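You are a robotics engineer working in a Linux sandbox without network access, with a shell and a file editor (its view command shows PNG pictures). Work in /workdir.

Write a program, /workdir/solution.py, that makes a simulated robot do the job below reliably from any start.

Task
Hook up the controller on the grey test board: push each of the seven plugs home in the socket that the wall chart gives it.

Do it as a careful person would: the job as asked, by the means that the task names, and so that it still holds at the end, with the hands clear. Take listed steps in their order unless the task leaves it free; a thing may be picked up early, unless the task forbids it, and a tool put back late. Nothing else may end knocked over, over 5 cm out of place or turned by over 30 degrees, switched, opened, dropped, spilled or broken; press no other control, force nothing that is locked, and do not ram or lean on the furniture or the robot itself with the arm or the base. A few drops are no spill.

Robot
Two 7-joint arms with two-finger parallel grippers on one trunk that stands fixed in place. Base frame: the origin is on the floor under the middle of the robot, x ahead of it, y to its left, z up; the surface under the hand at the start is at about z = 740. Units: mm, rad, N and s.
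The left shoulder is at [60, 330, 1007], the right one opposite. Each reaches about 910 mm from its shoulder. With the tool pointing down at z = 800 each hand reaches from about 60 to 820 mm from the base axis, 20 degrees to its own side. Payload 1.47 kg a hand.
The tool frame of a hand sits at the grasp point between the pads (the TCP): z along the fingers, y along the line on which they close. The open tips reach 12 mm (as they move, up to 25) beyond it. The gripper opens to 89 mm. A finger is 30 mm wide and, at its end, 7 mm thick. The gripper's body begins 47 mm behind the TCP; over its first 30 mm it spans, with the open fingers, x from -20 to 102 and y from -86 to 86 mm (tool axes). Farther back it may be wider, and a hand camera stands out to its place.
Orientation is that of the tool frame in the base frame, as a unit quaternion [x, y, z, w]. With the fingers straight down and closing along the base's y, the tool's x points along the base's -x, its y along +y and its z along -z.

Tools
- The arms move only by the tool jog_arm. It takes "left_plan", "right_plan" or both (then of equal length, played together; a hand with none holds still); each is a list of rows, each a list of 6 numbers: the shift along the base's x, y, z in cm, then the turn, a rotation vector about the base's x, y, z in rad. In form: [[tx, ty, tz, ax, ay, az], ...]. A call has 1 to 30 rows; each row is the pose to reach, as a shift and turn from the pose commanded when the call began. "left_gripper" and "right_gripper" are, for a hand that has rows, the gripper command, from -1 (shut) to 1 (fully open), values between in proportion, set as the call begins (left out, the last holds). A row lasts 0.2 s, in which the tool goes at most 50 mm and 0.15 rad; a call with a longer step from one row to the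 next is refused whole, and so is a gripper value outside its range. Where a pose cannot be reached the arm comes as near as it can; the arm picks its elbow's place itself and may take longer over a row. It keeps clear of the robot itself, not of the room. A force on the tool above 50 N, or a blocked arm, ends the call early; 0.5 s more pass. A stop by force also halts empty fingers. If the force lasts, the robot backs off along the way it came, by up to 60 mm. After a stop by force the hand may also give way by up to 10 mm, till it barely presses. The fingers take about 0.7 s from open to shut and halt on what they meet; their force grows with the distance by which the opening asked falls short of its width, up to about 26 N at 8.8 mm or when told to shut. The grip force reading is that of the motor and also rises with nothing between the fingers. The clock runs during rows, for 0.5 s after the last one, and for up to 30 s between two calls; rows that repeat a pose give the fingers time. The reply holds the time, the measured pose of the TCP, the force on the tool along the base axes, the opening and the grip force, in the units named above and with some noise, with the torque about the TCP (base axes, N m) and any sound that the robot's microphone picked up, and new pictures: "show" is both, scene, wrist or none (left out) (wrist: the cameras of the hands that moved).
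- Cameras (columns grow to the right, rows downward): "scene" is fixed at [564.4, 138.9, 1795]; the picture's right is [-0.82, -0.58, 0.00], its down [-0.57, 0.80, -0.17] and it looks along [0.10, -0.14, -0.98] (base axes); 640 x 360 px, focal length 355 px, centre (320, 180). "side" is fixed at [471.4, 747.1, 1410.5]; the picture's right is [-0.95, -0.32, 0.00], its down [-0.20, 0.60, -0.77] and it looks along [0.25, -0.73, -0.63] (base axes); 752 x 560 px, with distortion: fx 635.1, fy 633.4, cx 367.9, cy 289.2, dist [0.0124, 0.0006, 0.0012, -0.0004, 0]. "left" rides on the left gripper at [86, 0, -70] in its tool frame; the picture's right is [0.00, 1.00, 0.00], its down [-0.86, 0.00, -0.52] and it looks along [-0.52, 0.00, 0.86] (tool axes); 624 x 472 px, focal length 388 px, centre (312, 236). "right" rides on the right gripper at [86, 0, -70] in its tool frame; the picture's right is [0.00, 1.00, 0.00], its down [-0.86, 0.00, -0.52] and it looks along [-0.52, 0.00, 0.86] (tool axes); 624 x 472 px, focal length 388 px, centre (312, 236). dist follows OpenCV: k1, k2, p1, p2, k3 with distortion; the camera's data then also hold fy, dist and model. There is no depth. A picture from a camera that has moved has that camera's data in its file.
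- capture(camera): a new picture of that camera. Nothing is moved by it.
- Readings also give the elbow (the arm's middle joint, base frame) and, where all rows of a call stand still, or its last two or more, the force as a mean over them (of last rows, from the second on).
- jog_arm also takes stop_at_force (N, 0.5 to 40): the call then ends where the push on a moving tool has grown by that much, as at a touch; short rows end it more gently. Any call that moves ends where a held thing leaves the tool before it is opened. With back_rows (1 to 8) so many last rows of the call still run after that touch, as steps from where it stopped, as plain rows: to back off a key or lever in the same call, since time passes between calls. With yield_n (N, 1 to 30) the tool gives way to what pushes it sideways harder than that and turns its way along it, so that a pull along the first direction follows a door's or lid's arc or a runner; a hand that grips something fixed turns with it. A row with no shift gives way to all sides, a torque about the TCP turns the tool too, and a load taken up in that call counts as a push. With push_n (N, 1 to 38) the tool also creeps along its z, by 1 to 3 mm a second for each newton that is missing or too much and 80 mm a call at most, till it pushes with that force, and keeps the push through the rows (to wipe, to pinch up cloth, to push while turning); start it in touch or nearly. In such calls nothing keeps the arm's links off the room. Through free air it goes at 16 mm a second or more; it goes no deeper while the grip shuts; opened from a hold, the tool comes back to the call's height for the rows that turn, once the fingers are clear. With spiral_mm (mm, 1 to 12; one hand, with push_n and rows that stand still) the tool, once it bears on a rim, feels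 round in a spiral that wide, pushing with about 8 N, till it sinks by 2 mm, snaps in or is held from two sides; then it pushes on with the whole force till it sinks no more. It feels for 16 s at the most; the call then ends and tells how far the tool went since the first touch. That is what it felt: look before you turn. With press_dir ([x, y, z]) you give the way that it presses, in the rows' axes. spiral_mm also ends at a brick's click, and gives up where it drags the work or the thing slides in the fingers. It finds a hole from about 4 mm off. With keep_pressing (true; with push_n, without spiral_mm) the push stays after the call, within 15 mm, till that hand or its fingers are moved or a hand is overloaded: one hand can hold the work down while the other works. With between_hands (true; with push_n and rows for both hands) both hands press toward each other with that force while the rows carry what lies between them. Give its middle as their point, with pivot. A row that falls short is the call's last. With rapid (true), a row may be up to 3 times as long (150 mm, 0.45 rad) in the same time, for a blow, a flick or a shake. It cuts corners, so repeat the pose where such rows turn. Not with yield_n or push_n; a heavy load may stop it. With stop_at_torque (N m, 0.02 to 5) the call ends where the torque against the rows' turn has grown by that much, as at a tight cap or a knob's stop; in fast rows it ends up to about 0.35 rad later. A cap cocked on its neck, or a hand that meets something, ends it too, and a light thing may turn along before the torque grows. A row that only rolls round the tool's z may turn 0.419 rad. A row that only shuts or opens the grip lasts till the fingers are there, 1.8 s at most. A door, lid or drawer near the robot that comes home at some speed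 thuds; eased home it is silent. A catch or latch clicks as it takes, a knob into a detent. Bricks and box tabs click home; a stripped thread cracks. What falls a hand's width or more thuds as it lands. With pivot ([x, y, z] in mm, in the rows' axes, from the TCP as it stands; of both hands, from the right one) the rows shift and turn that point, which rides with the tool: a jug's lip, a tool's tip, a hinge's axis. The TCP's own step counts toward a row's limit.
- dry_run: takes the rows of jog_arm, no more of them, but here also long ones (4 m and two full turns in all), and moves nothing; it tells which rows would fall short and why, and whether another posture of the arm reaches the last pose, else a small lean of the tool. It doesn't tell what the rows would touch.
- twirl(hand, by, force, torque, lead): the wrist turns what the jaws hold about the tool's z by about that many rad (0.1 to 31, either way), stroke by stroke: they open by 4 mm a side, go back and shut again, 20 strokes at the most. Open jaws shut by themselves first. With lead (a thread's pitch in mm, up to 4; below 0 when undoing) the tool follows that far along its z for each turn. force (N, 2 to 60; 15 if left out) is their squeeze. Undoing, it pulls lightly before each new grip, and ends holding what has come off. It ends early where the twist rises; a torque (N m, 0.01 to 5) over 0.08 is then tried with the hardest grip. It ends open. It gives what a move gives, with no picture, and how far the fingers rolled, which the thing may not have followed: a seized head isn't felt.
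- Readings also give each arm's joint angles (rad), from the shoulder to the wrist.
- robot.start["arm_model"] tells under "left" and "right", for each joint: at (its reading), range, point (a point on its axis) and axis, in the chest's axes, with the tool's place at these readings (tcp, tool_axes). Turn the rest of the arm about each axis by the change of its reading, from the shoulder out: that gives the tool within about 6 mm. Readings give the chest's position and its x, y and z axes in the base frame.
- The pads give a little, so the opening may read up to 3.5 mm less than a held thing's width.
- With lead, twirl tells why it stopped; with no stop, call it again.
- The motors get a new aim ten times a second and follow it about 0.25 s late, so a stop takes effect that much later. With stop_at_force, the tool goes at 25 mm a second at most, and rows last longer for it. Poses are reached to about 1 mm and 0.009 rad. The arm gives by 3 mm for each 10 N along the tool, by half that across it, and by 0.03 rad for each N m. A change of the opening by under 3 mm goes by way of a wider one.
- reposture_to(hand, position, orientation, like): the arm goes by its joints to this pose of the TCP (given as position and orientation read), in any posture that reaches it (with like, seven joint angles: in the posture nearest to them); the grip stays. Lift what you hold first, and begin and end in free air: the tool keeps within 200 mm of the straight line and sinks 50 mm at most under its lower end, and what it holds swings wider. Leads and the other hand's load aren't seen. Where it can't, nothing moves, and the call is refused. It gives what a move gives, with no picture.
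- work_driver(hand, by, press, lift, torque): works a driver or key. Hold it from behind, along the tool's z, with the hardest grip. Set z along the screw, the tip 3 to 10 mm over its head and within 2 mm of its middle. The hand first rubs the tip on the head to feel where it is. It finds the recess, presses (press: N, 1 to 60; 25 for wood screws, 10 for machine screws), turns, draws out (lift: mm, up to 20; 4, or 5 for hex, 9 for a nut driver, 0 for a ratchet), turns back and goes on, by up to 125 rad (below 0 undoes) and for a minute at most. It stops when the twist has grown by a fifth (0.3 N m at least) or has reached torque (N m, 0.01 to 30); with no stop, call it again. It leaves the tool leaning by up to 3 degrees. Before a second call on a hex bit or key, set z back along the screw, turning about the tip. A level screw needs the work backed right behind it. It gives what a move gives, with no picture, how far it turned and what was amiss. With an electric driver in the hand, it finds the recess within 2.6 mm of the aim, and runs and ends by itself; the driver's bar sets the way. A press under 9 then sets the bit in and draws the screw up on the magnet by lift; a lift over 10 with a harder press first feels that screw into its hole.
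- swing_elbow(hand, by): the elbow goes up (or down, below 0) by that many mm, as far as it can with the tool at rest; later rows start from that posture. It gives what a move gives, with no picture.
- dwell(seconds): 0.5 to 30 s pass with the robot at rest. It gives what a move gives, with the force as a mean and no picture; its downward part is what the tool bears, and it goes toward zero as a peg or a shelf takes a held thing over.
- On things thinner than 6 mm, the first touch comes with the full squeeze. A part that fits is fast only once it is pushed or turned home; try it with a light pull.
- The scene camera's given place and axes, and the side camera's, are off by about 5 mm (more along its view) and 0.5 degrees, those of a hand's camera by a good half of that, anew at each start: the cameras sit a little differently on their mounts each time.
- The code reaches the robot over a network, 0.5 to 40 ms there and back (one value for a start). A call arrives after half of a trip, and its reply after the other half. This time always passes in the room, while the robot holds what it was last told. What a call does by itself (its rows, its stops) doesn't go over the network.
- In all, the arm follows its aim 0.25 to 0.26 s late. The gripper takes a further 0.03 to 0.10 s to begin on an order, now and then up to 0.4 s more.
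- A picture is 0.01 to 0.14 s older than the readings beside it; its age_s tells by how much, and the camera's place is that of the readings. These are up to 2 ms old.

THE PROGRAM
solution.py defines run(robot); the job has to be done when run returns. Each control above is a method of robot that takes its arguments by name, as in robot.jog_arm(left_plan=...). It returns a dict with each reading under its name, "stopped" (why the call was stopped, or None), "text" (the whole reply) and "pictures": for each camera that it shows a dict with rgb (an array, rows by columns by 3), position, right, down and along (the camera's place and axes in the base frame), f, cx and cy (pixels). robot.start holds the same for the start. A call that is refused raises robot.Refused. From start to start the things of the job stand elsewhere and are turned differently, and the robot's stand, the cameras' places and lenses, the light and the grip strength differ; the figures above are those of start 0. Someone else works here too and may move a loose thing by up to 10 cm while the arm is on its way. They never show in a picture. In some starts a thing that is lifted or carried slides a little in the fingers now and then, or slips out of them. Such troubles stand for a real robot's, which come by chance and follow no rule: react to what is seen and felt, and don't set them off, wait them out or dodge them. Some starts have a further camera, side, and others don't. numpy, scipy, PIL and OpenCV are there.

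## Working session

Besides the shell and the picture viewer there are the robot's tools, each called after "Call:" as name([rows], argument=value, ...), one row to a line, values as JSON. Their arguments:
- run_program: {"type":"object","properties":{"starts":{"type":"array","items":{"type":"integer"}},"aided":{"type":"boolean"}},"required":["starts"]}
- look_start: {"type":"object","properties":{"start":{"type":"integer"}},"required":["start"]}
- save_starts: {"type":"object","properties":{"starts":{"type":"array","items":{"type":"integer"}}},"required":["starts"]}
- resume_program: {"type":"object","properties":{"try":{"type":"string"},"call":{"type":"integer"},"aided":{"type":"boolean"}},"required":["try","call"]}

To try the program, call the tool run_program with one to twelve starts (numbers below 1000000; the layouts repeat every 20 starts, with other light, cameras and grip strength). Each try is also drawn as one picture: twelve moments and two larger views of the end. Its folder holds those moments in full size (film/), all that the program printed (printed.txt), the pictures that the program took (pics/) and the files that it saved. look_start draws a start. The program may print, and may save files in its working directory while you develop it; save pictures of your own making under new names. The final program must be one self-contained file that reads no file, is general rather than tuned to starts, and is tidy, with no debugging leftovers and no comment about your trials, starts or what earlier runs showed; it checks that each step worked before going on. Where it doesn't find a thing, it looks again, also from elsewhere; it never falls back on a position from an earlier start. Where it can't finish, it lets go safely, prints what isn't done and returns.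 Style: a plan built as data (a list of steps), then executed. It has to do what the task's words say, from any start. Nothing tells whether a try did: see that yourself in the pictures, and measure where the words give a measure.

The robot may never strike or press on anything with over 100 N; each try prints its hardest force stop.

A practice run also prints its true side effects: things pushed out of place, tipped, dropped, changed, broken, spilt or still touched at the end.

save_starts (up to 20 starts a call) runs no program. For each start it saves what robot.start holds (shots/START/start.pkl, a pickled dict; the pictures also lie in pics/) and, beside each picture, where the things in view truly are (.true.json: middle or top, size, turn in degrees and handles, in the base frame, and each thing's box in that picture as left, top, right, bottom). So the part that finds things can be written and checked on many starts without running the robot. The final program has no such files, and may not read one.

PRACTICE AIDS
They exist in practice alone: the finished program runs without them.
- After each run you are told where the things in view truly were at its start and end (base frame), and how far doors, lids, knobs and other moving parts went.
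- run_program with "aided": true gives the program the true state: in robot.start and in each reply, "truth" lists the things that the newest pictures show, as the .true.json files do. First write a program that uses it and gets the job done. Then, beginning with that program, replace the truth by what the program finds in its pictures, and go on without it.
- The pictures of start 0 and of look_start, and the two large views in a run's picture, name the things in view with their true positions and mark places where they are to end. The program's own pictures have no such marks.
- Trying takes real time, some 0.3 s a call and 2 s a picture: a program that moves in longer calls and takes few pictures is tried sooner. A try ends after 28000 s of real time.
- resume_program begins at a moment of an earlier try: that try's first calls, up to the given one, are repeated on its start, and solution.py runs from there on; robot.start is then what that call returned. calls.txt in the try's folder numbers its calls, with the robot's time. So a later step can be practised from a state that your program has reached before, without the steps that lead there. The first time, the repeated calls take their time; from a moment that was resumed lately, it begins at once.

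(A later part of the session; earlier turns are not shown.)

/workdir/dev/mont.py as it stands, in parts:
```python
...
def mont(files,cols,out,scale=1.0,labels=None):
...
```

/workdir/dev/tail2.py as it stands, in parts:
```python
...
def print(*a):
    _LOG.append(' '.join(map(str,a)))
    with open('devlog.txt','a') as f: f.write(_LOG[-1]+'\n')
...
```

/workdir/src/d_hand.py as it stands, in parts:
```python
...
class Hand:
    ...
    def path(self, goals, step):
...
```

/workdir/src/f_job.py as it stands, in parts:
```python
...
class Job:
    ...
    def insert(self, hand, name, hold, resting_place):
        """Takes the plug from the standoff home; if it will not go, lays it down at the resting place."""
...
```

```bash
cd /workdir && ls runs/017_start304 runs/017_start304/film | head -40; ls runs/017_start304/pics | tail -12; grep -n -i "snap\|click\|thud" runs/017_start304/calls.txt | cut -c1-220 | head -20; sed -n 1,12p runs/017_start304/calls.txt | cut -c1-250
```

```text
runs/017_start304:
calls.txt
film
film.png
pics
printed.txt
solution.py

runs/017_start304/film:
00_0s.png
01_29s.png
02_46s.png
03_71s.png
04_88s.png
05_112s.png
06_136s.png
07_173s.png
08_206s.png
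09_260s.png
10_304s.png
11_372s.png
230_right.json
230_right.png
232_right.json
232_right.png
239_right.json
239_right.png
249_right.json
249_right.png
255_left.json
255_left.png
257_left.json
257_left.png
1 3.1 s reposture_to
2 4.0 s jog_arm
3 6.3 s reposture_to
4 8.0 s jog_arm
5 8.9 s jog_arm
6 8.9 s capture
7 14.0 s jog_arm
8 14.0 s capture
9 16.6 s reposture_to
10 17.5 s jog_arm
11 18.8 s jog_arm
12 18.8 s capture
```

View /workdir/runs/017_start304/film.png

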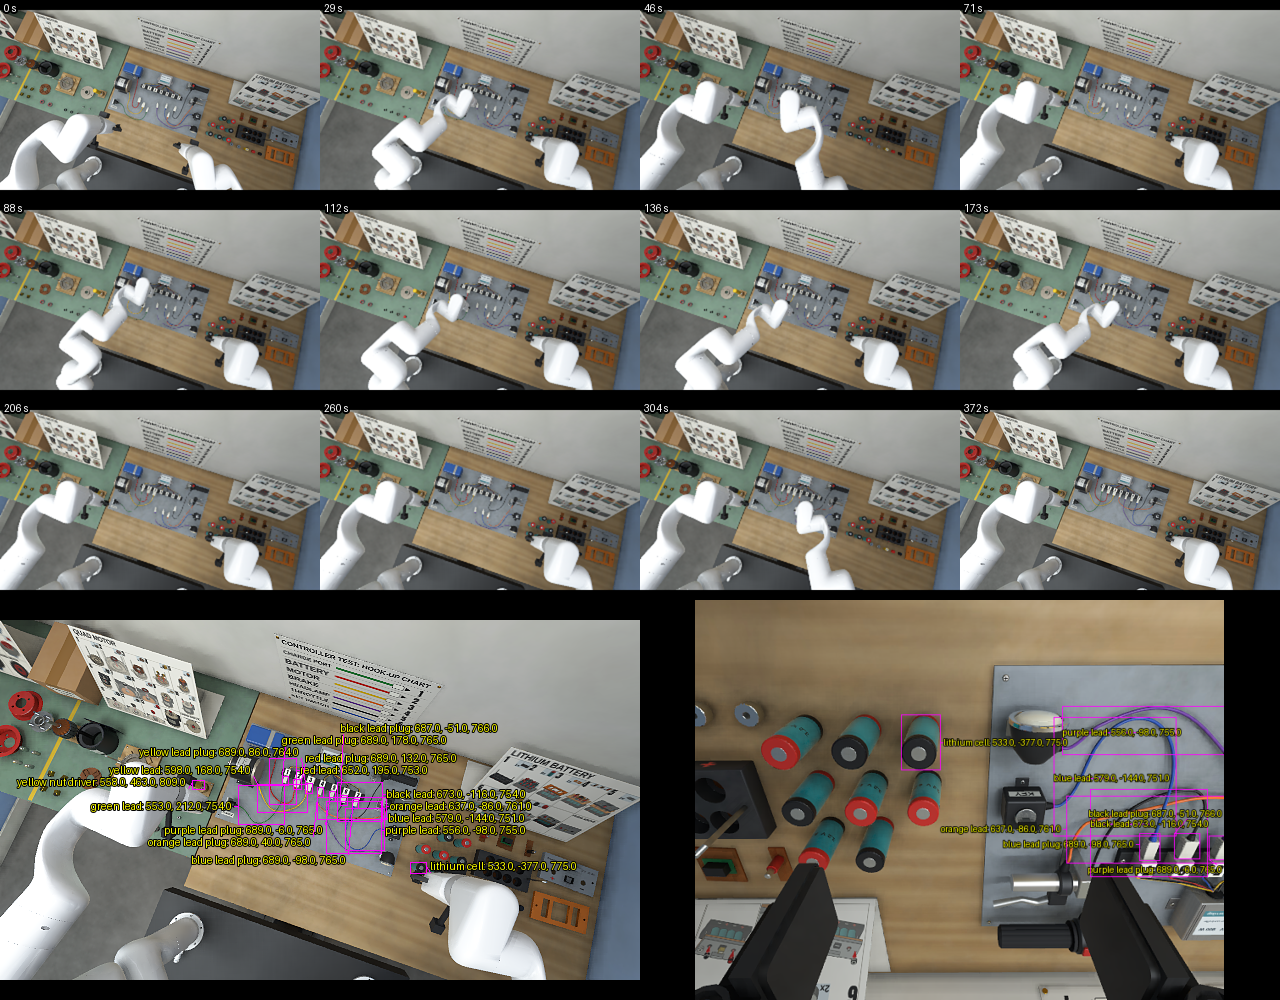

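```bash
cd /workdir && ls runs/017_start304/pics | grep png | tr '\n' ' '; echo; sed -n 120,223p runs/017_start304/calls.txt | tr '\n' ';'; cat dev/tail2.py; cat dev/mont.py
```

```text
000_left.png 000_right.png 000_scene.png 000_side.png 007_left.png 010_left.png 014_left.png 017_left.png 019_left.png 021_left.png 038_right.png 040_right.png 043_right.png 045_right.png 053_right.png 061_left.png 068_left.png 080_left.png 082_left.png 090_left.png 101_left.png 103_left.png 111_left.png 121_left.png 124_left.png 137_left.png 140_left.png 153_left.png 160_right.png 167_right.png 183_right.png 190_left.png 197_left.png 207_left.png 213_right.png 220_right.png 230_right.png 232_right.png 239_right.png 249_right.png 255_left.png 257_left.png 
120 196.2 s jog_arm;121 197.5 s jog_arm;122 198.6 s jog_arm;123 199.9 s jog_arm;124 201.4 s jog_arm;125 203.1 s jog_arm;126 203.2 s capture;127 205.9 s reposture_to;128 207.6 s jog_arm;129 210.1 s reposture_to;130 211.8 s jog_arm;131 213.9 s jog_arm;132 213.9 s capture;133 215.7 s jog_arm;134 217.2 s jog_arm;135 220.2 s jog_arm;136 221.5 s jog_arm;137 224.4 s jog_arm;138 224.4 s capture;139 226.0 s jog_arm;140 231.3 s jog_arm;141 235.0 s jog_arm;142 236.3 s jog_arm;143 241.7 s jog_arm;144 244.3 s jog_arm;145 247.3 s jog_arm;146 249.6 s jog_arm;147 250.9 s jog_arm;148 252.0 s jog_arm;149 253.3 s jog_arm;150 254.8 s jog_arm;151 256.8 s jog_arm;152 256.8 s capture;153 259.9 s reposture_to;154 261.5 s jog_arm;155 263.7 s reposture_to;156 265.4 s jog_arm;157 267.4 s jog_arm;158 267.4 s capture;159 269.2 s jog_arm;160 270.7 s jog_arm;161 273.6 s jog_arm;162 274.9 s jog_arm;163 279.1 s jog_arm;164 279.1 s capture;165 280.7 s jog_arm;166 285.6 s jog_arm;167 286.9 s jog_arm;168 288.2 s jog_arm;169 289.3 s jog_arm;170 290.6 s jog_arm;171 292.1 s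 jog_arm;172 293.8 s jog_arm;173 293.9 s capture;174 296.5 s reposture_to;175 298.2 s jog_arm;176 300.1 s reposture_to;177 301.0 s jog_arm;178 302.7 s jog_arm;179 302.8 s capture;180 304.3 s jog_arm;181 305.8 s jog_arm;182 308.7 s jog_arm;183 310.0 s jog_arm;184 313.7 s jog_arm;185 313.7 s capture;186 315.4 s jog_arm;187 320.1 s jog_arm;188 321.9 s jog_arm;189 323.3 s jog_arm;190 324.4 s jog_arm;191 325.7 s jog_arm;192 327.2 s jog_arm;193 329.3 s jog_arm;194 329.3 s capture;195 331.3 s jog_arm;196 331.3 s capture;197 332.8 s jog_arm;198 334.3 s jog_arm;199 337.2 s jog_arm;200 338.9 s jog_arm;201 342.4 s jog_arm;202 342.4 s capture;203 344.0 s jog_arm;204 348.6 s jog_arm;205 350.4 s jog_arm;206 351.8 s jog_arm;207 352.9 s jog_arm;208 354.2 s jog_arm;209 355.9 s jog_arm;210 357.8 s jog_arm;211 357.8 s capture;212 360.4 s reposture_to;213 362.1 s jog_arm;214 363.5 s reposture_to;215 364.4 s jog_arm;216 365.9 s jog_arm;217 365.9 s capture;218 367.6 s jog_arm;219 367.6 s capture;220 369.1 s reposture_to;221 370.0 s jog_arm;222 370.7 s reposture_to;223 371.6 s jog_arm;

import pickle, traceback, time as _time
np.set_printoptions(precision=2,suppress=True,linewidth=200)
import builtins
_LOG=[]
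def print(*a):
    _LOG.append(' '.join(map(str,a)))
    with open('devlog.txt','a') as f: f.write(_LOG[-1]+'\n')
class Spy:
    def __init__(s,r):
        s.r=r; s.start=r.start; s.Refused=r.Refused; s.n=0; s.truth={}; s.log=[]; s.last=r.start; s.tag=''; s.pics={}
    def __getattr__(s,k):
        def f(**kw):
            r=getattr(s.r,k)(**kw); s.n+=1
            if k in('jog_arm','reposture_to'): s.last=r
            for t in r.get('truth',[]) or []: s.truth[t['name']]=t
            s.log.append((s.n,s.tag,k,kw,{a:b for a,b in r.items() if a not in('pictures',)}))
            if k=='capture': cv2.imwrite(f'c{s.n:03d}_{kw["camera"]}.jpg',r['pictures'][kw['camera']]['rgb'][...,::-1],[cv2.IMWRITE_JPEG_QUALITY,92]); s.pics[s.n]={a:b for a,b in r['pictures'][kw['camera']].items() if a!='rgb'}
            if r.get('stopped') and 'as much as' not in r['stopped']: print('      STOP',s.n,r['stopped'])
            if r.get('heard') and r['heard']!='snap': print('      heard',s.n,r['heard'])
            return r
        return f
def _wrap(cls,name,after):
    orig=getattr(cls,name)
    def f(self,*a,**k):
        r=orig(self,*a,**k); after(self,r,*a); return r
    setattr(cls,name,f)
def _fmt(st): return f'{st.action}:{getattr(st.subject,"name",st.subject)}'+('' if st.target is None else f':{np.round(st.target).astype(int).tolist()}')
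_do=Job.attempt
def do(self,st):
    if st.action!='search': self.robot.tag=_fmt(st)
    if st.subject!=OVERVIEW: print(self.robot.n,f"t={self.robot.last['time_s']}",_fmt(st))
    return _do(self,st)
Job.attempt=do
def _sv(j,r):
    print('    survey',j.robot.n,'home',sorted(n[:3] for n in j.home()),'unl',{n:float(j.flat(p)[0].round(1)) for n,p in j.seated.items() if n not in j.latched},' '.join(f'{n[:3]}({f[0]:.0f},{f[1]:.0f},{np.degrees(f[2]):.0f})' for n,f in ((n,j.flat(p)) for n,p in sorted(j.loose.items()))))
_wrap(Job,'survey',_sv)
_wrap(Job,'make_plan',lambda j,r:print('    PLAN',' '.join(_fmt(s) for s in r)))
_wrap(Job,'calibrate',lambda j,r,h:print('    ',h.name,h.rail.pos,np.degrees(h.rail.yaw).round(2),h.mount[:3]))
_wrap(Job,'choose_grip',lambda j,r,top,n:print('    grip',j.robot.n,r,j.flat(j.loose[n])*[1,1,57.3]))
def _gr(j,r,h,n,*a):
    print('    held',j.robot.n,h.name,'gap',h.gap,'in_hand',r.in_hand.pos,'tipz',round(h.tool.pos[2]-25.2-744,1))
    if DEV_PICS: h.look()
DEV_PICS=False
_wrap(Job,'grasp',_gr)
_wrap(Job,'sight',lambda j,r,*a:print('    sight',j.robot.n,r))
def _ph(j,r,h,*a):
    i=max(k for k,e in enumerate(j.robot.log) if 'stop_at_force' in e[3]); L=j.robot.log[i-2:i+1]; p0=np.array(L[0][4][h.name+'_position'])
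    print('    push',j.robot.n,r,' | '.join(f"{np.array(x[h.name+'_position'])-p0} {x.get('heard') or ''} {'' if x['stopped'] else 'nostop'}" for n,t,k,kw,x in L[1:]))
_wrap(Job,'push_home',_ph)
_fs=TopView.find_seated
def fs(self,n,k):
    r=_fs(self,n,k)
    if self.step==0.5: print('    seat',n,None if r is None else self.rail.local(r.pos)[0].round(1))
    return r
TopView.find_seated=fs
_run=run
def run(robot):
    robot=Spy(robot); t=_time.process_time()
    try: _run(robot)
    except Exception: traceback.print_exc(); print(traceback.format_exc())
    print('cpu',round(_time.process_time()-t)); builtins.print(_LOG[-2][-300:])
    pickle.dump(robot.log,open('log.pkl','wb')); pickle.dump(robot.pics,open('pics.pkl','wb'))
import sys,cv2,numpy as np
def mont(files,cols,out,scale=1.0,labels=None):
    ims=[cv2.imread(f) if isinstance(f,str) else f for f in files]
    ims=[cv2.resize(i,None,fx=scale,fy=scale,interpolation=cv2.INTER_CUBIC if scale>1 else cv2.INTER_AREA) for i in ims]
    h=max(i.shape[0] for i in ims);w=max(i.shape[1] for i in ims)
    rows=(len(ims)+cols-1)//cols
    M=np.zeros((rows*h,cols*w,3),np.uint8)
    for k,i in enumerate(ims):
        M[k//cols*h:k//cols*h+i.shape[0],k%cols*w:k%cols*w+i.shape[1]]=i
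        t=labels[k] if labels else (files[k][-32:] if isinstance(files[k],str) else str(k))
        cv2.putText(M,t,(k%cols*w+3,k//cols*h+14),0,0.45,(0,255,255),1)
    cv2.imwrite(out,M)
if __name__=='__main__':
    mont(sys.argv[4:],int(sys.argv[2]),sys.argv[1],float(sys.argv[3]))
```

```bash
cd /workdir && python - <<'EOF'
import cv2,sys
sys.path.insert(0,'dev')
from mont import mont
d='runs/017_start304/pics/'
fs=['160_right.png','167_right.png','183_right.png','213_right.png','239_right.png','257_left.png']
mont([d+f for f in fs],3,'/tmp/m1.png',1.0)
EOF
```

```text
(no output)
```

View /tmp/m1.png

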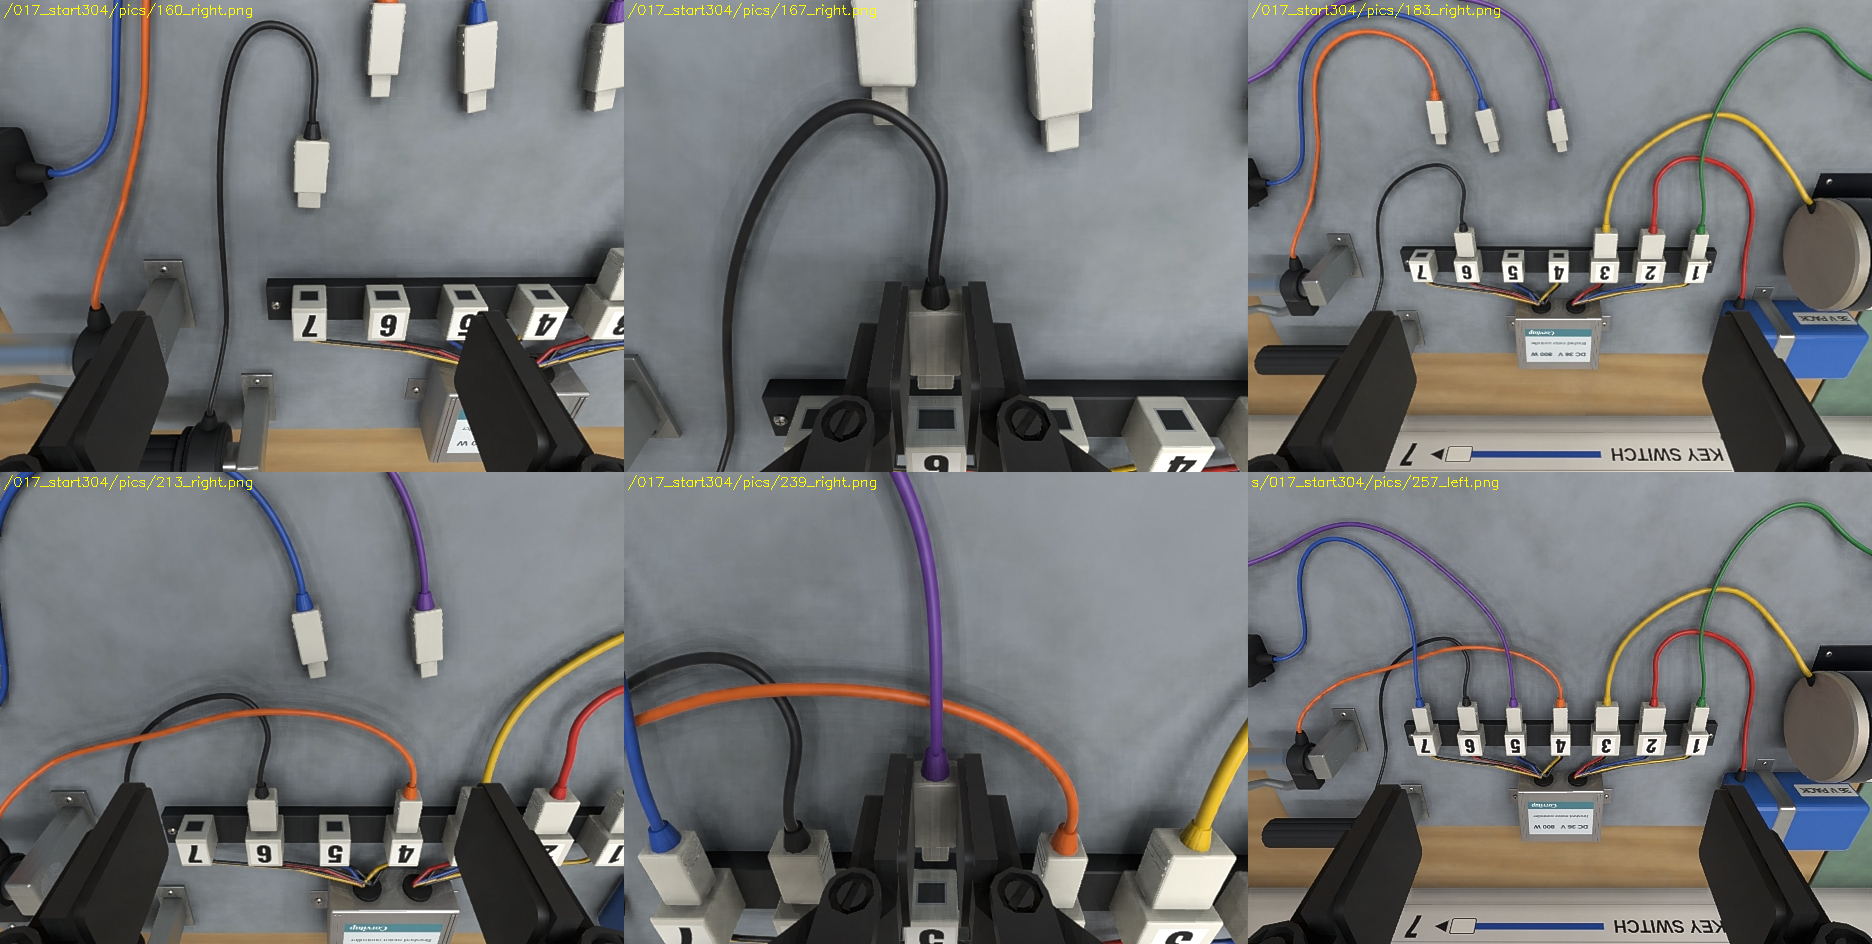

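```bash
cd /workdir && cp solution.py final_v1.py && cat src/*.py dev/tail2.py > solution.py && python -m py_compile solution.py && echo ok
```

```text
ok
```

Call:
run_program(starts=[304,301], aided=true)

```text
start 304: the program ran to its end; ended at 359 s after 218 calls; force stops 0; side effects: none; picture: runs/018_start304/film.png
truly, at the start (base frame, mm): red lead middle [626.0, 218.0, 749.0]; red lead plug middle [605.0, 177.0, 751.0], turned -83.0 degrees; yellow lead middle [543.0, 212.0, 751.0]; yellow lead plug middle [579.0, 136.0, 751.0], turned -91.0 degrees; green lead middle [488.0, 194.0, 749.0]; green lead plug middle [555.0, 97.0, 750.0], turned -93.0 degrees; purple lead middle [517.0, -93.0, 750.0]; purple lead plug middle [609.0, 37.0, 750.0], turned -76.0 degrees; blue lead middle [555.0, -124.0, 747.0]; blue lead plug middle [626.0, -29.0, 750.0], turned -88.0 degrees; orange lead middle [571.0, -152.0, 753.0]; orange lead plug middle [569.0, -64.0, 750.0], turned -91.0 degrees; black lead middle [654.0, -139.0, 751.0]; black lead plug middle [627.0, -97.0, 750.0], turned -93.0 degrees; lithium cell middle [533.0, -377.0, 775.0], turned -90.0 degrees; lithium cell middle [599.0, -377.0, 775.0], turned -90.0 degrees
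truly, at the end (base frame, mm): red lead middle [652.0, 195.0, 753.0]; red lead plug middle [689.0, 132.0, 765.0], turned -90.0 degrees; yellow lead middle [598.0, 168.0, 755.0]; yellow lead plug middle [689.0, 86.0, 765.0], turned -90.0 degrees; green lead middle [554.0, 212.0, 755.0]; green lead plug middle [689.0, 178.0, 765.0], turned -90.0 degrees; purple lead middle [555.0, -98.0, 755.0]; purple lead plug middle [689.0, -6.0, 765.0], turned -90.0 degrees; blue lead middle [579.0, -145.0, 751.0]; blue lead plug middle [689.0, -98.0, 765.0], turned -90.0 degrees; orange lead middle [637.0, -86.0, 760.0]; orange lead plug middle [689.0, 40.0, 765.0], turned -90.0 degrees; black lead middle [673.0, -116.0, 754.0]; black lead plug middle [689.0, -52.0, 765.0], turned -90.0 degrees; yellow nut driver middle [558.0, 463.0, 809.0], turned -90.0 degrees; lithium cell middle [533.0, -377.0, 775.0], turned -90.0 degrees
All seven plugs are home.

start 301: the program ran to its end; ended at 400 s after 246 calls; force stops 0; side effects: none; picture: runs/018_start301/film.png
truly, at the start (base frame, mm): red lead middle [627.0, 236.0, 749.0]; red lead plug middle [613.0, 215.0, 751.0], turned -79.0 degrees; yellow lead middle [562.0, 210.0, 751.0]; yellow lead plug middle [630.0, 143.0, 751.0], turned -92.0 degrees; green lead middle [521.0, 184.0, 750.0]; green lead plug middle [614.0, 80.0, 750.0], turned -101.0 degrees; purple lead middle [509.0, -96.0, 750.0]; purple lead plug middle [598.0, 31.0, 750.0], turned -78.0 degrees; blue lead middle [539.0, -128.0, 747.0]; blue lead plug middle [582.0, -16.0, 750.0], turned -79.0 degrees; orange lead middle [586.0, -139.0, 752.0]; orange lead plug middle [616.0, -54.0, 750.0], turned -100.0 degrees; black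 lead middle [664.0, -161.0, 751.0]; black lead plug middle [660.0, -129.0, 750.0], turned -86.0 degrees; lithium cell middle [533.0, -377.0, 775.0], turned -90.0 degrees; lithium cell middle [599.0, -377.0, 775.0], turned -90.0 degrees
truly, at the end (base frame, mm): red lead middle [652.0, 191.0, 753.0]; red lead plug middle [689.0, 132.0, 765.0], turned -90.0 degrees; yellow lead middle [598.0, 169.0, 754.0]; yellow lead plug middle [689.0, 86.0, 764.0], turned -90.0 degrees; green lead middle [553.0, 212.0, 754.0]; green lead plug middle [689.0, 178.0, 765.0], turned -90.0 degrees; purple lead middle [556.0, -98.0, 755.0]; purple lead plug middle [689.0, -6.0, 765.0], turned -90.0 degrees; blue lead middle [579.0, -145.0, 750.0]; blue lead plug middle [689.0, -98.0, 764.0], turned -90.0 degrees; orange lead middle [636.0, -86.0, 760.0]; orange lead plug middle [689.0, 40.0, 765.0], turned -90.0 degrees; black lead middle [674.0, -110.0, 753.0]; black lead plug middle [689.0, -52.0, 765.0], turned -90.0 degrees; yellow nut driver middle [558.0, 463.0, 809.0], turned -90.0 degrees; lithium cell middle [533.0, -377.0, 775.0], turned -90.0 degrees
All seven plugs are home.
```

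```bash
cd /workdir && cat > solution.py <<'EOF'
import numpy as np, cv2
def run(robot):
    s=robot.start
    print(s.get('text','')[:900].replace('\n',' | '))
    print({k:s[k] for k in s if k.startswith('right_') or k in('stopped','heard')})
    r=robot.capture(camera='right')
    print([t for t in r.get('truth',[]) if 'black lead plug' in t['name']])
EOF
grep -n "push\|sight\|held" runs/018_start304/devlog.txt | cut -c1-170; grep -n -A2 calibrate runs/018_start301/devlog.txt | cut -c1-200; sed -n 1,50p runs/017_start301/calls.txt | tr '\n' ';'
```

```text
12:    held 53 left gap 22.1 in_hand [-11.33   0.    20.8 ] tipz 2.4
13:    sight 55 [ 0.6  -0.16 -0.  ]
14:    push 62 True [15.7  0.1  0.2] snap  | [15.5  0.1  0.1]  
18:    held 70 left gap 22.2 in_hand [-10.62   0.    20.08] tipz 1.7
19:    sight 72 [ 0.72  0.07 -0.  ]
20:    push 79 True [15.4 -0.4  0.8] snap  | [15.1 -0.2  0.6]  
24:    held 87 left gap 13.6 in_hand [-11.03   0.    22.17] tipz 2.7
25:    sight 89 [ 0.86 -0.06 -0.  ]
26:    push 96 True [15.   0.1  0.2] snap  | [14.7  0.1  0. ]  
30:    held 104 left gap 13.8 in_hand [-10.76   0.    21.5 ] tipz 2.1
34:    held 118 left gap 14.1 in_hand [-10.87   0.    21.96] tipz 2.6
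38:    held 136 right gap 17.3 in_hand [-10.26   0.    22.62] tipz 3.2
39:    sight 138 [-0.41  0.15 -0.  ]
40:    push 145 True [14.7  0.2 -0.4] snap  | [14.5  0.2 -0.6]  
44:    held 157 left gap 14.0 in_hand [-10.73   0.    21.48] tipz 2.1
45:    sight 159 [ 0.35 -0.19 -0.  ]
46:    push 166 True [15.7  0.3  0.1] snap  | [15.4  0.2 -0.1]  
50:    held 178 right gap 13.9 in_hand [-11.27   0.    22.45] tipz 3.0
51:    sight 180 [-0.22 -0.02 -0.  ]
52:    push 187 True [16.1  0.9 -0.8] snap  | [15.9  0.8 -1. ]  
56:    held 195 right gap 14.2 in_hand [-11.73   0.    21.05] tipz 1.7
57:    sight 197 [ 0.54 -0.35 -0.  ]
58:    push 204 True [16.1  0.6  1.1] snap  | [15.8  0.6  0.9]  
3:10 t=16.9 calibrate:left
4-     left [698.46  40.16 764.09] -0.11 [-2.04  1.4   7.32]
5:22 t=33.8 calibrate:right
6-     right [697.3   40.69 763.99] 0.24 [ 0.57 -1.46  1.57]
7-41 t=62.2 survey:None
1 3.0 s reposture_to;2 4.0 s jog_arm;3 6.3 s reposture_to;4 8.0 s jog_arm;5 8.9 s jog_arm;6 8.9 s capture;7 14.2 s jog_arm;8 14.2 s capture;9 16.5 s reposture_to;10 17.5 s jog_arm;11 18.7 s jog_arm;12 18.7 s capture;13 20.6 s jog_arm;14 20.7 s capture;15 22.8 s jog_arm;16 22.8 s capture;17 24.1 s jog_arm;18 24.2 s capture;19 28.2 s jog_arm;20 29.8 s jog_arm;21 32.5 s jog_arm;22 34.2 s jog_arm;23 36.1 s jog_arm;24 37.2 s jog_arm;25 38.5 s jog_arm;26 40.9 s reposture_to;27 43.2 s jog_arm;28 45.7 s reposture_to;29 47.4 s jog_arm;30 48.3 s jog_arm;31 48.3 s capture;32 50.4 s jog_arm;33 50.4 s capture;34 52.5 s jog_arm;35 52.5 s capture;36 53.9 s jog_arm;37 53.9 s capture;38 58.9 s jog_arm;39 60.4 s jog_arm;40 64.4 s jog_arm;41 66.1 s jog_arm;42 67.8 s jog_arm;43 67.8 s capture;44 69.7 s jog_arm;45 69.8 s capture;46 71.9 s jog_arm;47 71.9 s capture;48 73.2 s jog_arm;49 73.2 s capture;50 77.1 s jog_arm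;
```

Call:
resume_program(try="017_start304", call=143, aided=true)

```text
start 304: the program ran to its end; ended at 240 s after 1 calls; force stops 0; side effects: rig throttle plug is still touched; picture: runs/019_start304/film.png
truly, at the start (base frame, mm): red lead middle [626.0, 218.0, 749.0]; red lead plug middle [605.0, 177.0, 751.0], turned -83.0 degrees; yellow lead middle [543.0, 212.0, 751.0]; yellow lead plug middle [579.0, 136.0, 751.0], turned -91.0 degrees; green lead middle [488.0, 194.0, 749.0]; green lead plug middle [555.0, 97.0, 750.0], turned -93.0 degrees; purple lead middle [517.0, -93.0, 750.0]; purple lead plug middle [609.0, 37.0, 750.0], turned -76.0 degrees; blue lead middle [555.0, -124.0, 747.0]; blue lead plug middle [626.0, -29.0, 750.0], turned -88.0 degrees; orange lead middle [571.0, -152.0, 753.0]; orange lead plug middle [569.0, -64.0, 750.0], turned -91.0 degrees; black lead middle [654.0, -139.0, 751.0]; black lead plug middle [627.0, -97.0, 750.0], turned -93.0 degrees; lithium cell middle [533.0, -377.0, 775.0], turned -90.0 degrees; lithium cell middle [599.0, -377.0, 775.0], turned -90.0 degrees
truly, at the end (base frame, mm): red lead middle [652.0, 195.0, 753.0]; red lead plug middle [689.0, 132.0, 765.0], turned -90.0 degrees; yellow lead middle [598.0, 168.0, 754.0]; yellow lead plug middle [689.0, 86.0, 764.0], turned -90.0 degrees; green lead middle [554.0, 212.0, 754.0]; green lead plug middle [689.0, 178.0, 765.0], turned -90.0 degrees; purple lead middle [502.0, -93.0, 750.0]; purple lead plug middle [575.0, 39.0, 750.0], turned -79.0 degrees; blue lead middle [536.0, -131.0, 747.0]; blue lead plug middle [576.0, -22.0, 750.0], turned -80.0 degrees; orange lead middle [571.0, -152.0, 752.0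]; orange lead plug middle [569.0, -64.0, 750.0], turned -90.0 degrees; black lead middle [673.0, -115.0, 757.0]; black lead plug middle [686.0, -51.0, 766.0], turned -90.0 degrees; yellow nut driver middle [558.0, 463.0, 809.0], turned -90.0 degrees; long nut middle [423.0, 508.0, 747.0], turned -90.0 degrees
time_s: 240.4 | left_position: [500.0, 340.2, 1020.1] | left_orientation: [0.0, 1.0, 0.0, 0.002] | left_wrist_force: [0.5, 0.4, -0.1] | left_ft_torque: [0.01, -0.02, 0.02] | left_finger_gap: 88.3 | left_grip_force: 0.0 | left_joint angles: [0.798, -0.185, -0.763, 2.03, -0.134, 1.244, -3.053] | left_elbow: [76.7, 368.2, 1300.3] | right_position: [683.1, -51.5, 788.1] | right_orientation: [0.0, 1.0, 0.0, -0.004] | right_wrist_force: [-0.9, 0.0, -0.7] | right_ft_torque: [0.01, 0.01, 0.0] | right_finger_gap: 17.0 | right_grip_force: 27.3 | right_joint angles: [0.464, 0.965, -0.077, 1.105, 0.077, 1.082, -2.758] | right_elbow: [305.7, -212.6, 1127.7] | right joints allow a turn about the tool's z of: [6.109, -0.349] | chest position: [-0.1, 0.1, 1006.8] | chest axes: [[1.0, 0.0, 0.0], [0.0, 1.0, 0.0], [0.0, 0.0, 1.0]] | stopped in row 24 (right hand): the force on the tool changed by as much as was asked; the commanded pose now lies
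{'stopped': "stopped in row 24 (right hand): the force on the tool changed by as much as was asked; the commanded pose now lies on the row's line, as far along as the tool got", 'right_position': [683.1, -51.5, 788.1], 'right_orientation': [0.0, 1.0, 0.0, -0.004], 'right_wrist_force': [-0.9, 0.0, -0.7], 'right_ft_torque': [0.01, 0.01, 0.0], 'right_finger_gap': 17.0, 'right_grip_force': 27.3, 'right_joint angles': [0.464, 0.965, -0.077, 1.105, 0.077, 1.082, -2.758], 'right_elbow': [305.7, -212.6, 1127.7]}
[{'name': 'black lead plug', 'centre': [686.0, -51.0, 766.0], 'size': [17.0, 12.0, 38.0], 'yaw': -90.0, 'tilt': 88, 'foot_top_z': [759.0, 772.0]}]
```

Call:
resume_program(try="017_start304", call=145, aided=true)

```text
start 304: the program ran to its end; ended at 248 s after 1 calls; force stops 0; side effects: rig throttle plug is still touched; picture: runs/020_start304/film.png
truly, at the start (base frame, mm): red lead middle [626.0, 218.0, 749.0]; red lead plug middle [605.0, 177.0, 751.0], turned -83.0 degrees; yellow lead middle [543.0, 212.0, 751.0]; yellow lead plug middle [579.0, 136.0, 751.0], turned -91.0 degrees; green lead middle [488.0, 194.0, 749.0]; green lead plug middle [555.0, 97.0, 750.0], turned -93.0 degrees; purple lead middle [517.0, -93.0, 750.0]; purple lead plug middle [609.0, 37.0, 750.0], turned -76.0 degrees; blue lead middle [555.0, -124.0, 747.0]; blue lead plug middle [626.0, -29.0, 750.0], turned -88.0 degrees; orange lead middle [571.0, -152.0, 753.0]; orange lead plug middle [569.0, -64.0, 750.0], turned -91.0 degrees; black lead middle [654.0, -139.0, 751.0]; black lead plug middle [627.0, -97.0, 750.0], turned -93.0 degrees; lithium cell middle [533.0, -377.0, 775.0], turned -90.0 degrees; lithium cell middle [599.0, -377.0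, 775.0], turned -90.0 degrees
truly, at the end (base frame, mm): red lead middle [652.0, 195.0, 753.0]; red lead plug middle [689.0, 132.0, 765.0], turned -90.0 degrees; yellow lead middle [598.0, 168.0, 754.0]; yellow lead plug middle [689.0, 86.0, 764.0], turned -90.0 degrees; green lead middle [554.0, 212.0, 754.0]; green lead plug middle [689.0, 178.0, 765.0], turned -90.0 degrees; purple lead middle [502.0, -93.0, 750.0]; purple lead plug middle [575.0, 39.0, 750.0], turned -79.0 degrees; blue lead middle [536.0, -131.0, 747.0]; blue lead plug middle [576.0, -22.0, 750.0], turned -80.0 degrees; orange lead middle [571.0, -152.0, 752.0]; orange lead plug middle [569.0, -64.0, 750.0], turned -90.0 degrees; black lead middle [673.0, -115.0, 757.0]; black lead plug middle [686.0, -51.0, 766.0], turned -90.0 degrees; yellow nut driver middle [558.0, 463.0, 809.0], turned -90.0 degrees; long nut middle [423.0, 508.0, 747.0], turned -90.0 degrees
time_s: 248.0 | left_position: [499.9, 340.2, 1020.2] | left_orientation: [0.0, 1.0, 0.0, 0.002] | left_wrist_force: [0.5, 0.4, -0.1] | left_ft_torque: [0.01, -0.02, 0.02] | left_finger_gap: 88.3 | left_grip_force: 0.0 | left_joint angles: [0.798, -0.185, -0.763, 2.03, -0.134, 1.244, -3.053] | left_elbow: [76.7, 368.2, 1300.3] | right_position: [683.2, -51.5, 788.2] | right_orientation: [0.0, 1.0, 0.001, -0.007] | right_wrist_force: [-4.0, -1.1, 1.6] | right_ft_torque: [-0.02, 0.02, -0.01] | right_finger_gap: 17.0 | right_grip_force: 27.3 | right_joint angles: [0.457, 0.97, -0.066, 1.094, 0.07, 1.091, -2.756] | right_elbow: [306.7, -214.6, 1126.7] | right joints allow a turn about the tool's z of: [6.109, -0.349] | chest position: [-0.2, 0.1, 1006.8] | chest axes: [[1.0, 0.0, 0.0001], [0.0, 1.0, 0.0], [-0.0001, 0.0, 1.0]] | stopped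 in row 17 (right hand): the force on the tool changed by as much as was asked; the commanded pos
{'stopped': "stopped in row 17 (right hand): the force on the tool changed by as much as was asked; the commanded pose now lies on the row's line, as far along as the tool got", 'right_position': [683.2, -51.5, 788.2], 'right_orientation': [0.0, 1.0, 0.001, -0.007], 'right_wrist_force': [-4.0, -1.1, 1.6], 'right_ft_torque': [-0.02, 0.02, -0.01], 'right_finger_gap': 17.0, 'right_grip_force': 27.3, 'right_joint angles': [0.457, 0.97, -0.066, 1.094, 0.07, 1.091, -2.756], 'right_elbow': [306.7, -214.6, 1126.7]}
[{'name': 'black lead plug', 'centre': [686.0, -51.0, 766.0], 'size': [17.0, 12.0, 38.0], 'yaw': -90.0, 'tilt': 88, 'foot_top_z': [759.0, 772.0]}]
```

```bash
cd /workdir && grep -h "    push" runs/01[0-8]_*/devlog.txt runs/00[5-9]_*/devlog.txt 2>/dev/null | awk '{s=($0 ~ /snap/)?"snap":"nosnap"; print $3, s}' | sort | uniq -c; grep "    push" runs/0*/devlog.txt | grep -v snap | cut -c1-150; grep -h "seat " runs/01[3-8]_*/devlog.txt | awk '{print $3}' | sort -n | uniq -c | tr '\n' ';'
cat > solution.py <<'EOF'
import numpy as np, cv2
def run(robot):
    def rep(tag,r):
        t=[t for t in robot.capture(camera='right').get('truth',[]) if 'black lead plug' in t['name']]
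        print(tag,r['right_position'],r['right_wrist_force'],r['right_ft_torque'],r.get('heard'),bool(r.get('stopped')),[(x['centre'],x['tilt'],x['yaw']) for x in t])
    rep('start',robot.start)
    rep('a',robot.jog_arm(right_plan=[[0.3,0,0,0,0,0]]*3))
    for i in range(11):
        r=robot.jog_arm(right_plan=[[0.2,0,0,0,0,0]]*3)
        rep(i,r)
        if r.get('heard') or r['right_wrist_force'][0]<-30: break
EOF
```

```text
     15 False nosnap
     86 True nosnap
    252 True snap
runs/013_start121/devlog.txt:    push 80 False [ 8.9 -0.7 -1.6]   | [ 1.9  0.  -1.1]  nostop
runs/013_start121/devlog.txt:    push 206 False [ 5.5 -1.4  0.9]   | [-2.1 -1.8  0.8]  nostop
runs/013_start126/devlog.txt:    push 187 False [ 7.9 -0.3  0.9]   | [-2.9  0.6  0.5]  nostop
runs/013_start132/devlog.txt:    push 125 False [ 7.4 -1.  -1.8]   | [-0.3 -0.8 -2. ]  nostop
runs/013_start135/devlog.txt:    push 159 False [ 4.8  1.7 -1.5]   | [-3.3  2.3 -0.7]  nostop
runs/014_start149/devlog.txt:    push 129 False [ 7.1  1.2 -0.8]   | [-0.8  0.8 -1.1]  nostop
runs/014_start149/devlog.txt:    push 132 False [ 6.3  1.5 -1.7]   | [-2.6  1.4 -1.6]  nostop
runs/014_start149/devlog.txt:    push 135 False [ 5.8  1.3 -2.4]   | [-2.5  1.4 -2.3]  nostop
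runs/014_start159/devlog.txt:    push 89 True [13.3  0.   1.3]   | [13.  0.  1.]  
runs/015_start114/devlog.txt:    push 76 True [-0.7  1.5 -1.4]  nostop | [-1.6  0.9 15.7]  nostop
runs/015_start114/devlog.txt:    push 93 True [0.  0.1 0.8]  nostop | [ 0.2  1.8 16. ]  nostop
runs/015_start114/devlog.txt:    push 106 False [ 4.6  0.5 -1.6]   | [-4.2  2.3 -0.8]  nostop
runs/015_start114/devlog.txt:    push 113 True [ 0.   0.  -0.1]  nostop | [ 0.   1.  17.2]  nostop
runs/015_start114/devlog.txt:    push 149 True [-0.5 -0.4  0.8]  nostop | [-0.3  0.1 17.5]  nostop
runs/015_start114/devlog.txt:    push 170 True [0. 0. 0.]  nostop | [-1.4  0.7 15.9]  nostop
runs/015_start114/devlog.txt:    push 191 True [ 0.1 -0.4 -0.6]  nostop | [ 0.2 -0.5 16.2]  nostop
runs/015_start114/devlog.txt:    push 208 True [-0.1 -1.1 -0.5]  nostop | [-1.2  0.  17.8]  nostop
runs/015_start156/devlog.txt:    push 90 True [0.1 0.  0.1]  nostop | [ 0.1  0.2 17. ]  nostop
runs/015_start156/devlog.txt:    push 107 True [-0.3  1.6  1.2]  nostop | [-0.8  1.3 18.8]  nostop
runs/015_start156/devlog.txt:    push 124 True [0.1 0.  1.2]  nostop | [-0.1 -0.2 17.1]  nostop
runs/015_start156/devlog.txt:    push 165 False [ 4.  -1.8 -0.8]   | [-3.6 -2.4 -0.7]  nostop
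runs/015_start156/devlog.txt:    push 172 True [0.  0.1 1.2]  nostop | [-0.4  0.4 18.6]  nostop
runs/015_start156/devlog.txt:    push 189 True [-0.8  0.7  0.9]  nostop | [-0.1  1.2 18.2]  nostop
runs/015_start156/devlog.txt:    push 210 True [-0.1  0.1  0. ]  nostop | [ 0.   0.2 17.8]  nostop
runs/015_start156/devlog.txt:    push 231 True [0. 0. 0.]  nostop | [ 0.3  0.  17.2]  nostop
runs/015_start157/devlog.txt:    push 75 True [0.2 0.  2. ]  nostop | [ 0.5 -0.1 19.4]  nostop
runs/015_start157/devlog.txt:    push 92 True [0.  0.  0.9]  nostop | [-0.1  1.  17.8]  nostop
runs/015_start157/devlog.txt:    push 109 True [0.  0.  0.1]  nostop | [ 0.2 -0.2 18.8]  nostop
runs/015_start157/devlog.txt:    push 158 True [0. 0. 0.]  nostop | [ 0.1 -1.3 16.6]  nostop
runs/015_start157/devlog.txt:    push 179 True [0.1 0.8 0.2]  nostop | [-0.2  1.1 17.3]  nostop
runs/015_start157/devlog.txt:    push 200 True [-0.2  0.8 -0.1]  nostop | [ 1.4  1.4 17.3]  nostop
runs/015_start157/devlog.txt:    push 221 True [0.  0.  0.1]  nostop | [-0.2  0.6 16.8]  nostop
runs/015_start159/devlog.txt:    push 80 True [0. 0. 0.]  nostop | [ 0.7 -0.4 15.8]  nostop
runs/015_start159/devlog.txt:    push 97 True [0.5 0.2 0.6]  nostop | [-0.5  0.5 18.7]  nostop
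runs/015_start159/devlog.txt:    push 114 True [ 0.1  1.1 -0.9]  nostop | [-0.3 -0.2 16.8]  nostop
runs/015_start159/devlog.txt:    push 177 True [-0.2 -1.   0.2]  nostop | [ 0.6 -0.8 17.9]  nostop
runs/015_start159/devlog.txt:    push 194 True [0.  0.1 0.8]  nostop | [-1.9  0.  16.7]  nostop
runs/015_start159/devlog.txt:    push 211 True [0.  0.  0.1]  nostop | [-0.2  0.1 17.6]  nostop
runs/015_start159/devlog.txt:    push 228 True [ 0.1  0.1 -0.8]  nostop | [-0.2  0.1 17. ]  nostop
runs/015_start2160/devlog.txt:    push 76 True [ 0.   0.3 -0.1]  nostop | [-0.6  0.4 17.1]  nostop
runs/015_start2160/devlog.txt:    push 93 True [0. 0. 0.]  nostop | [-0.6  0.2 16.8]  nostop
runs/015_start2160/devlog.txt:    push 110 True [0.  0.  0.1]  nostop | [ 0.8  0.1 17. ]  nostop
runs/015_start2160/devlog.txt:    push 159 True [0. 0. 0.]  nostop | [ 0.4  1.5 18.1]  nostop
runs/015_start2160/devlog.txt:    push 180 True [ 0.  -0.1  0.7]  nostop | [-0.3  0.1 17.8]  nostop
runs/015_start2160/devlog.txt:    push 201 True [-0.1 -0.2 -1.1]  nostop | [-0.4 -0.3 16.5]  nostop
runs/015_start2160/devlog.txt:    push 218 True [0. 0. 0.]  nostop | [ 0.3  0.1 17.1]  nostop
runs/015_start3163/devlog.txt:    push 90 True [-0.1 -0.1  1.8]  nostop | [-1.  -0.9 18.4]  nostop
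runs/015_start3163/devlog.txt:    push 107 True [ 0.  -0.2  0.1]  nostop | [ 0.4  1.1 17.8]  nostop
runs/015_start3163/devlog.txt:    push 124 True [-0.3 -1.3  0.3]  nostop | [-0.1 -0.3 16.6]  nostop
runs/015_start3163/devlog.txt:    push 141 True [0.  0.4 0.2]  nostop | [ 0.2  0.  17.9]  nostop
runs/015_start3163/devlog.txt:    push 158 True [ 0.6 -0.7  0. ]  nostop | [-0.2 -0.3 16.3]  nostop
runs/015_start3163/devlog.txt:    push 175 True [-0.6  0.9 -0.1]  nostop | [-0.8  0.7 16.7]  nostop
runs/015_start3163/devlog.txt:    push 192 True [-0.5 -0.5 -0.2]  nostop | [-0.2 -1.4 17.6]  nostop
runs/015_start4164/devlog.txt:    push 62 True [-0.4  1.3  1.1]  nostop | [-0.1  1.2 17. ]  nostop
runs/015_start4164/devlog.txt:    push 79 True [0.  0.  0.9]  nostop | [-0.1  0.2 17.5]  nostop
runs/015_start4164/devlog.txt:    push 96 True [-0.1 -1.2  1.1]  nostop | [ 0.3 -1.3 17.6]  nostop
runs/015_start4164/devlog.txt:    push 145 True [ 0.  -0.1  0. ]  nostop | [ 0.1  0.  18.7]  nostop
runs/015_start4164/devlog.txt:    push 166 True [-0.1  0.   0. ]  nostop | [-0.4  0.2 16.8]  nostop
runs/015_start4164/devlog.txt:    push 187 True [-0.2  0.4 -0.1]  nostop | [ 0.7 -0.1 16.3]  nostop
runs/015_start4164/devlog.txt:    push 204 True [0.  0.1 0. ]  nostop | [ 0.2  0.4 17.1]  nostop
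runs/015_start5166/devlog.txt:    push 76 False [ 9.4  1.2 -0.6]   | [-0.9  0.8 -0.2]  nostop
runs/015_start5166/devlog.txt:    push 83 True [-0.5  0.1  1.8]  nostop | [-0.4 -0.8 18.3]  nostop
runs/015_start5166/devlog.txt:    push 100 True [ 0.  -0.1  0. ]  nostop | [ 0.   0.  16.7]  nostop
runs/015_start5166/devlog.txt:    push 117 True [-0.2 -0.4  0. ]  nostop | [ 0.  -0.6 17. ]  nostop
runs/015_start5166/devlog.txt:    push 180 True [0. 0. 0.]  nostop | [ 0.1  0.  17.5]  nostop
runs/015_start5166/devlog.txt:    push 197 True [0.  0.1 0. ]  nostop | [-0.3  0.2 16.8]  nostop
runs/015_start5166/devlog.txt:    push 214 True [ 0.  -0.1  0. ]  nostop | [-0.5  0.1 17.9]  nostop
runs/015_start5166/devlog.txt:    push 231 True [-0.1  0.2  0. ]  nostop | [ 0.4  0.5 17. ]  nostop
runs/015_start6167/devlog.txt:    push 62 True [-0.4  0.9  0. ]  nostop | [-0.3  0.7 17.5]  nostop
runs/015_start6167/devlog.txt:    push 79 True [ 0.  -0.1  0. ]  nostop | [-0.3  0.2 16.8]  nostop
runs/015_start6167/devlog.txt:    push 96 True [0. 0. 0.]  nostop | [-0.2 -0.1 17.7]  nostop
runs/015_start6167/devlog.txt:    push 131 True [-0.4  1.  -0.1]  nostop | [-0.7  0.9 16.5]  nostop
runs/015_start6167/devlog.txt:    push 152 True [0. 0. 0.]  nostop | [ 0.1 -0.1 17.6]  nostop
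runs/015_start6167/devlog.txt:    push 173 True [-0.6  0.9  0. ]  nostop | [ 0.1  1.4 15.9]  nostop
runs/015_start6167/devlog.txt:    push 190 True [ 0.  -0.5  0.2]  nostop | [ 0.  -0.6 17.7]  nostop
runs/015_start7171/devlog.txt:    push 90 True [0. 0. 0.]  nostop | [ 1.   0.3 16.6]  nostop
runs/015_start7171/devlog.txt:    push 109 True [0.1 0.  1.1]  nostop | [-1.2 -0.5 18. ]  nostop
runs/015_start7171/devlog.txt:    push 109 True [0.1 0.  1.1]  nostop | [-1.2 -0.5 18. ]  nostop
runs/015_start7171/devlog.txt:    push 126 True [-0.5 -1.2  0.1]  nostop | [-0.5 -0.2 17.3]  nostop
runs/015_start7171/devlog.txt:    push 161 True [0. 0. 0.]  nostop | [ 0.7  0.2 17.5]  nostop
runs/015_start7171/devlog.txt:    push 182 True [0. 0. 0.]  nostop | [-0.4  0.  16.5]  nostop
runs/015_start7171/devlog.txt:    push 203 True [0. 0. 0.]  nostop | [ 0.4 -0.3 17.5]  nostop
runs/015_start7171/devlog.txt:    push 220 True [ 0.  -0.1 -1.1]  nostop | [ 0.2 -0.9 16.8]  nostop
runs/015_start8172/devlog.txt:    push 76 True [-0.5  1.5  0.8]  nostop | [ 0.4  1.8 17.6]  nostop
runs/015_start8172/devlog.txt:    push 93 True [-0.2  1.1 -0.5]  nostop | [-1.3  1.1 16.2]  nostop
runs/015_start8172/devlog.txt:    push 110 True [-0.5 -0.1 -0.2]  nostop | [-0.5 -0.2 17.5]  nostop
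runs/015_start8172/devlog.txt:    push 141 True [-0.4  0.7  1.7]  nostop | [-0.3  1.4 18. ]  nostop
runs/015_start8172/devlog.txt:    push 158 True [-0.4 -0.1  0.8]  nostop | [ 0.1 -0.6 17.3]  nostop
runs/015_start8172/devlog.txt:    push 179 True [-0.5 -1.1 -1. ]  nostop | [-0.2 -1.1 16.7]  nostop
runs/015_start8172/devlog.txt:    push 200 True [-0.3  0.3  0.1]  nostop | [ 0.2 -0.1 17. ]  nostop
runs/015_start9175/devlog.txt:    push 76 True [-0.2  1.1  0.3]  nostop | [-0.1  0.9 15.9]  nostop
runs/015_start9175/devlog.txt:    push 93 True [ 0.1  0.5 -0.1]  nostop | [-0.6  0.5 17.1]  nostop
runs/015_start9175/devlog.txt:    push 110 True [0.2 0.1 1.1]  nostop | [-0.4  0.4 18. ]  nostop
runs/015_start9175/devlog.txt:    push 141 True [-0.4  1.4  0.1]  nostop | [-0.1  0.8 17.1]  nostop
runs/015_start9175/devlog.txt:    push 158 True [0. 0. 0.]  nostop | [ 1.   1.3 17.8]  nostop
runs/015_start9175/devlog.txt:    push 179 True [ 0.   0.  -0.7]  nostop | [-1.5  0.7 16.3]  nostop
runs/015_start9175/devlog.txt:    push 200 True [-0.6 -0.7  0. ]  nostop | [ 0.2 -0.9 16.9]  nostop
runs/016_start201/devlog.txt:    push 261 False [ 3.8  0.2 -1.1]   | [-3.3  0.7 -0.6]  nostop
runs/016_start213/devlog.txt:    push 186 False [11.1 -0.6  2.2]   | [ 2.  -0.6  3. ]  nostop
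runs/016_start219/devlog.txt:    push 76 False [ 4.5 -0.7  2.3]   | [-4.7 -0.3  2.3]  nostop
runs/016_start219/devlog.txt:    push 243 False [ 9.9  1.1 -7.1]   | [  1.3   2.9 -12.7]  nostop
      1 -13.0;      1 -11.8;      1 -11.5;      3 -10.7;      2 -10.5;      3 -10.3;      1 -10.2;     20 -10.0;     21 -9.8;     33 -9.7;     85 -9.5;     34 -9.3;     40 -9.2;     49 -9.0;     16 -8.8;     16 -8.7;      9 -8.5;      1 -8.3;      1 -8.2;      3 -8.0;      1 -7.8;      2 -7.5;
```

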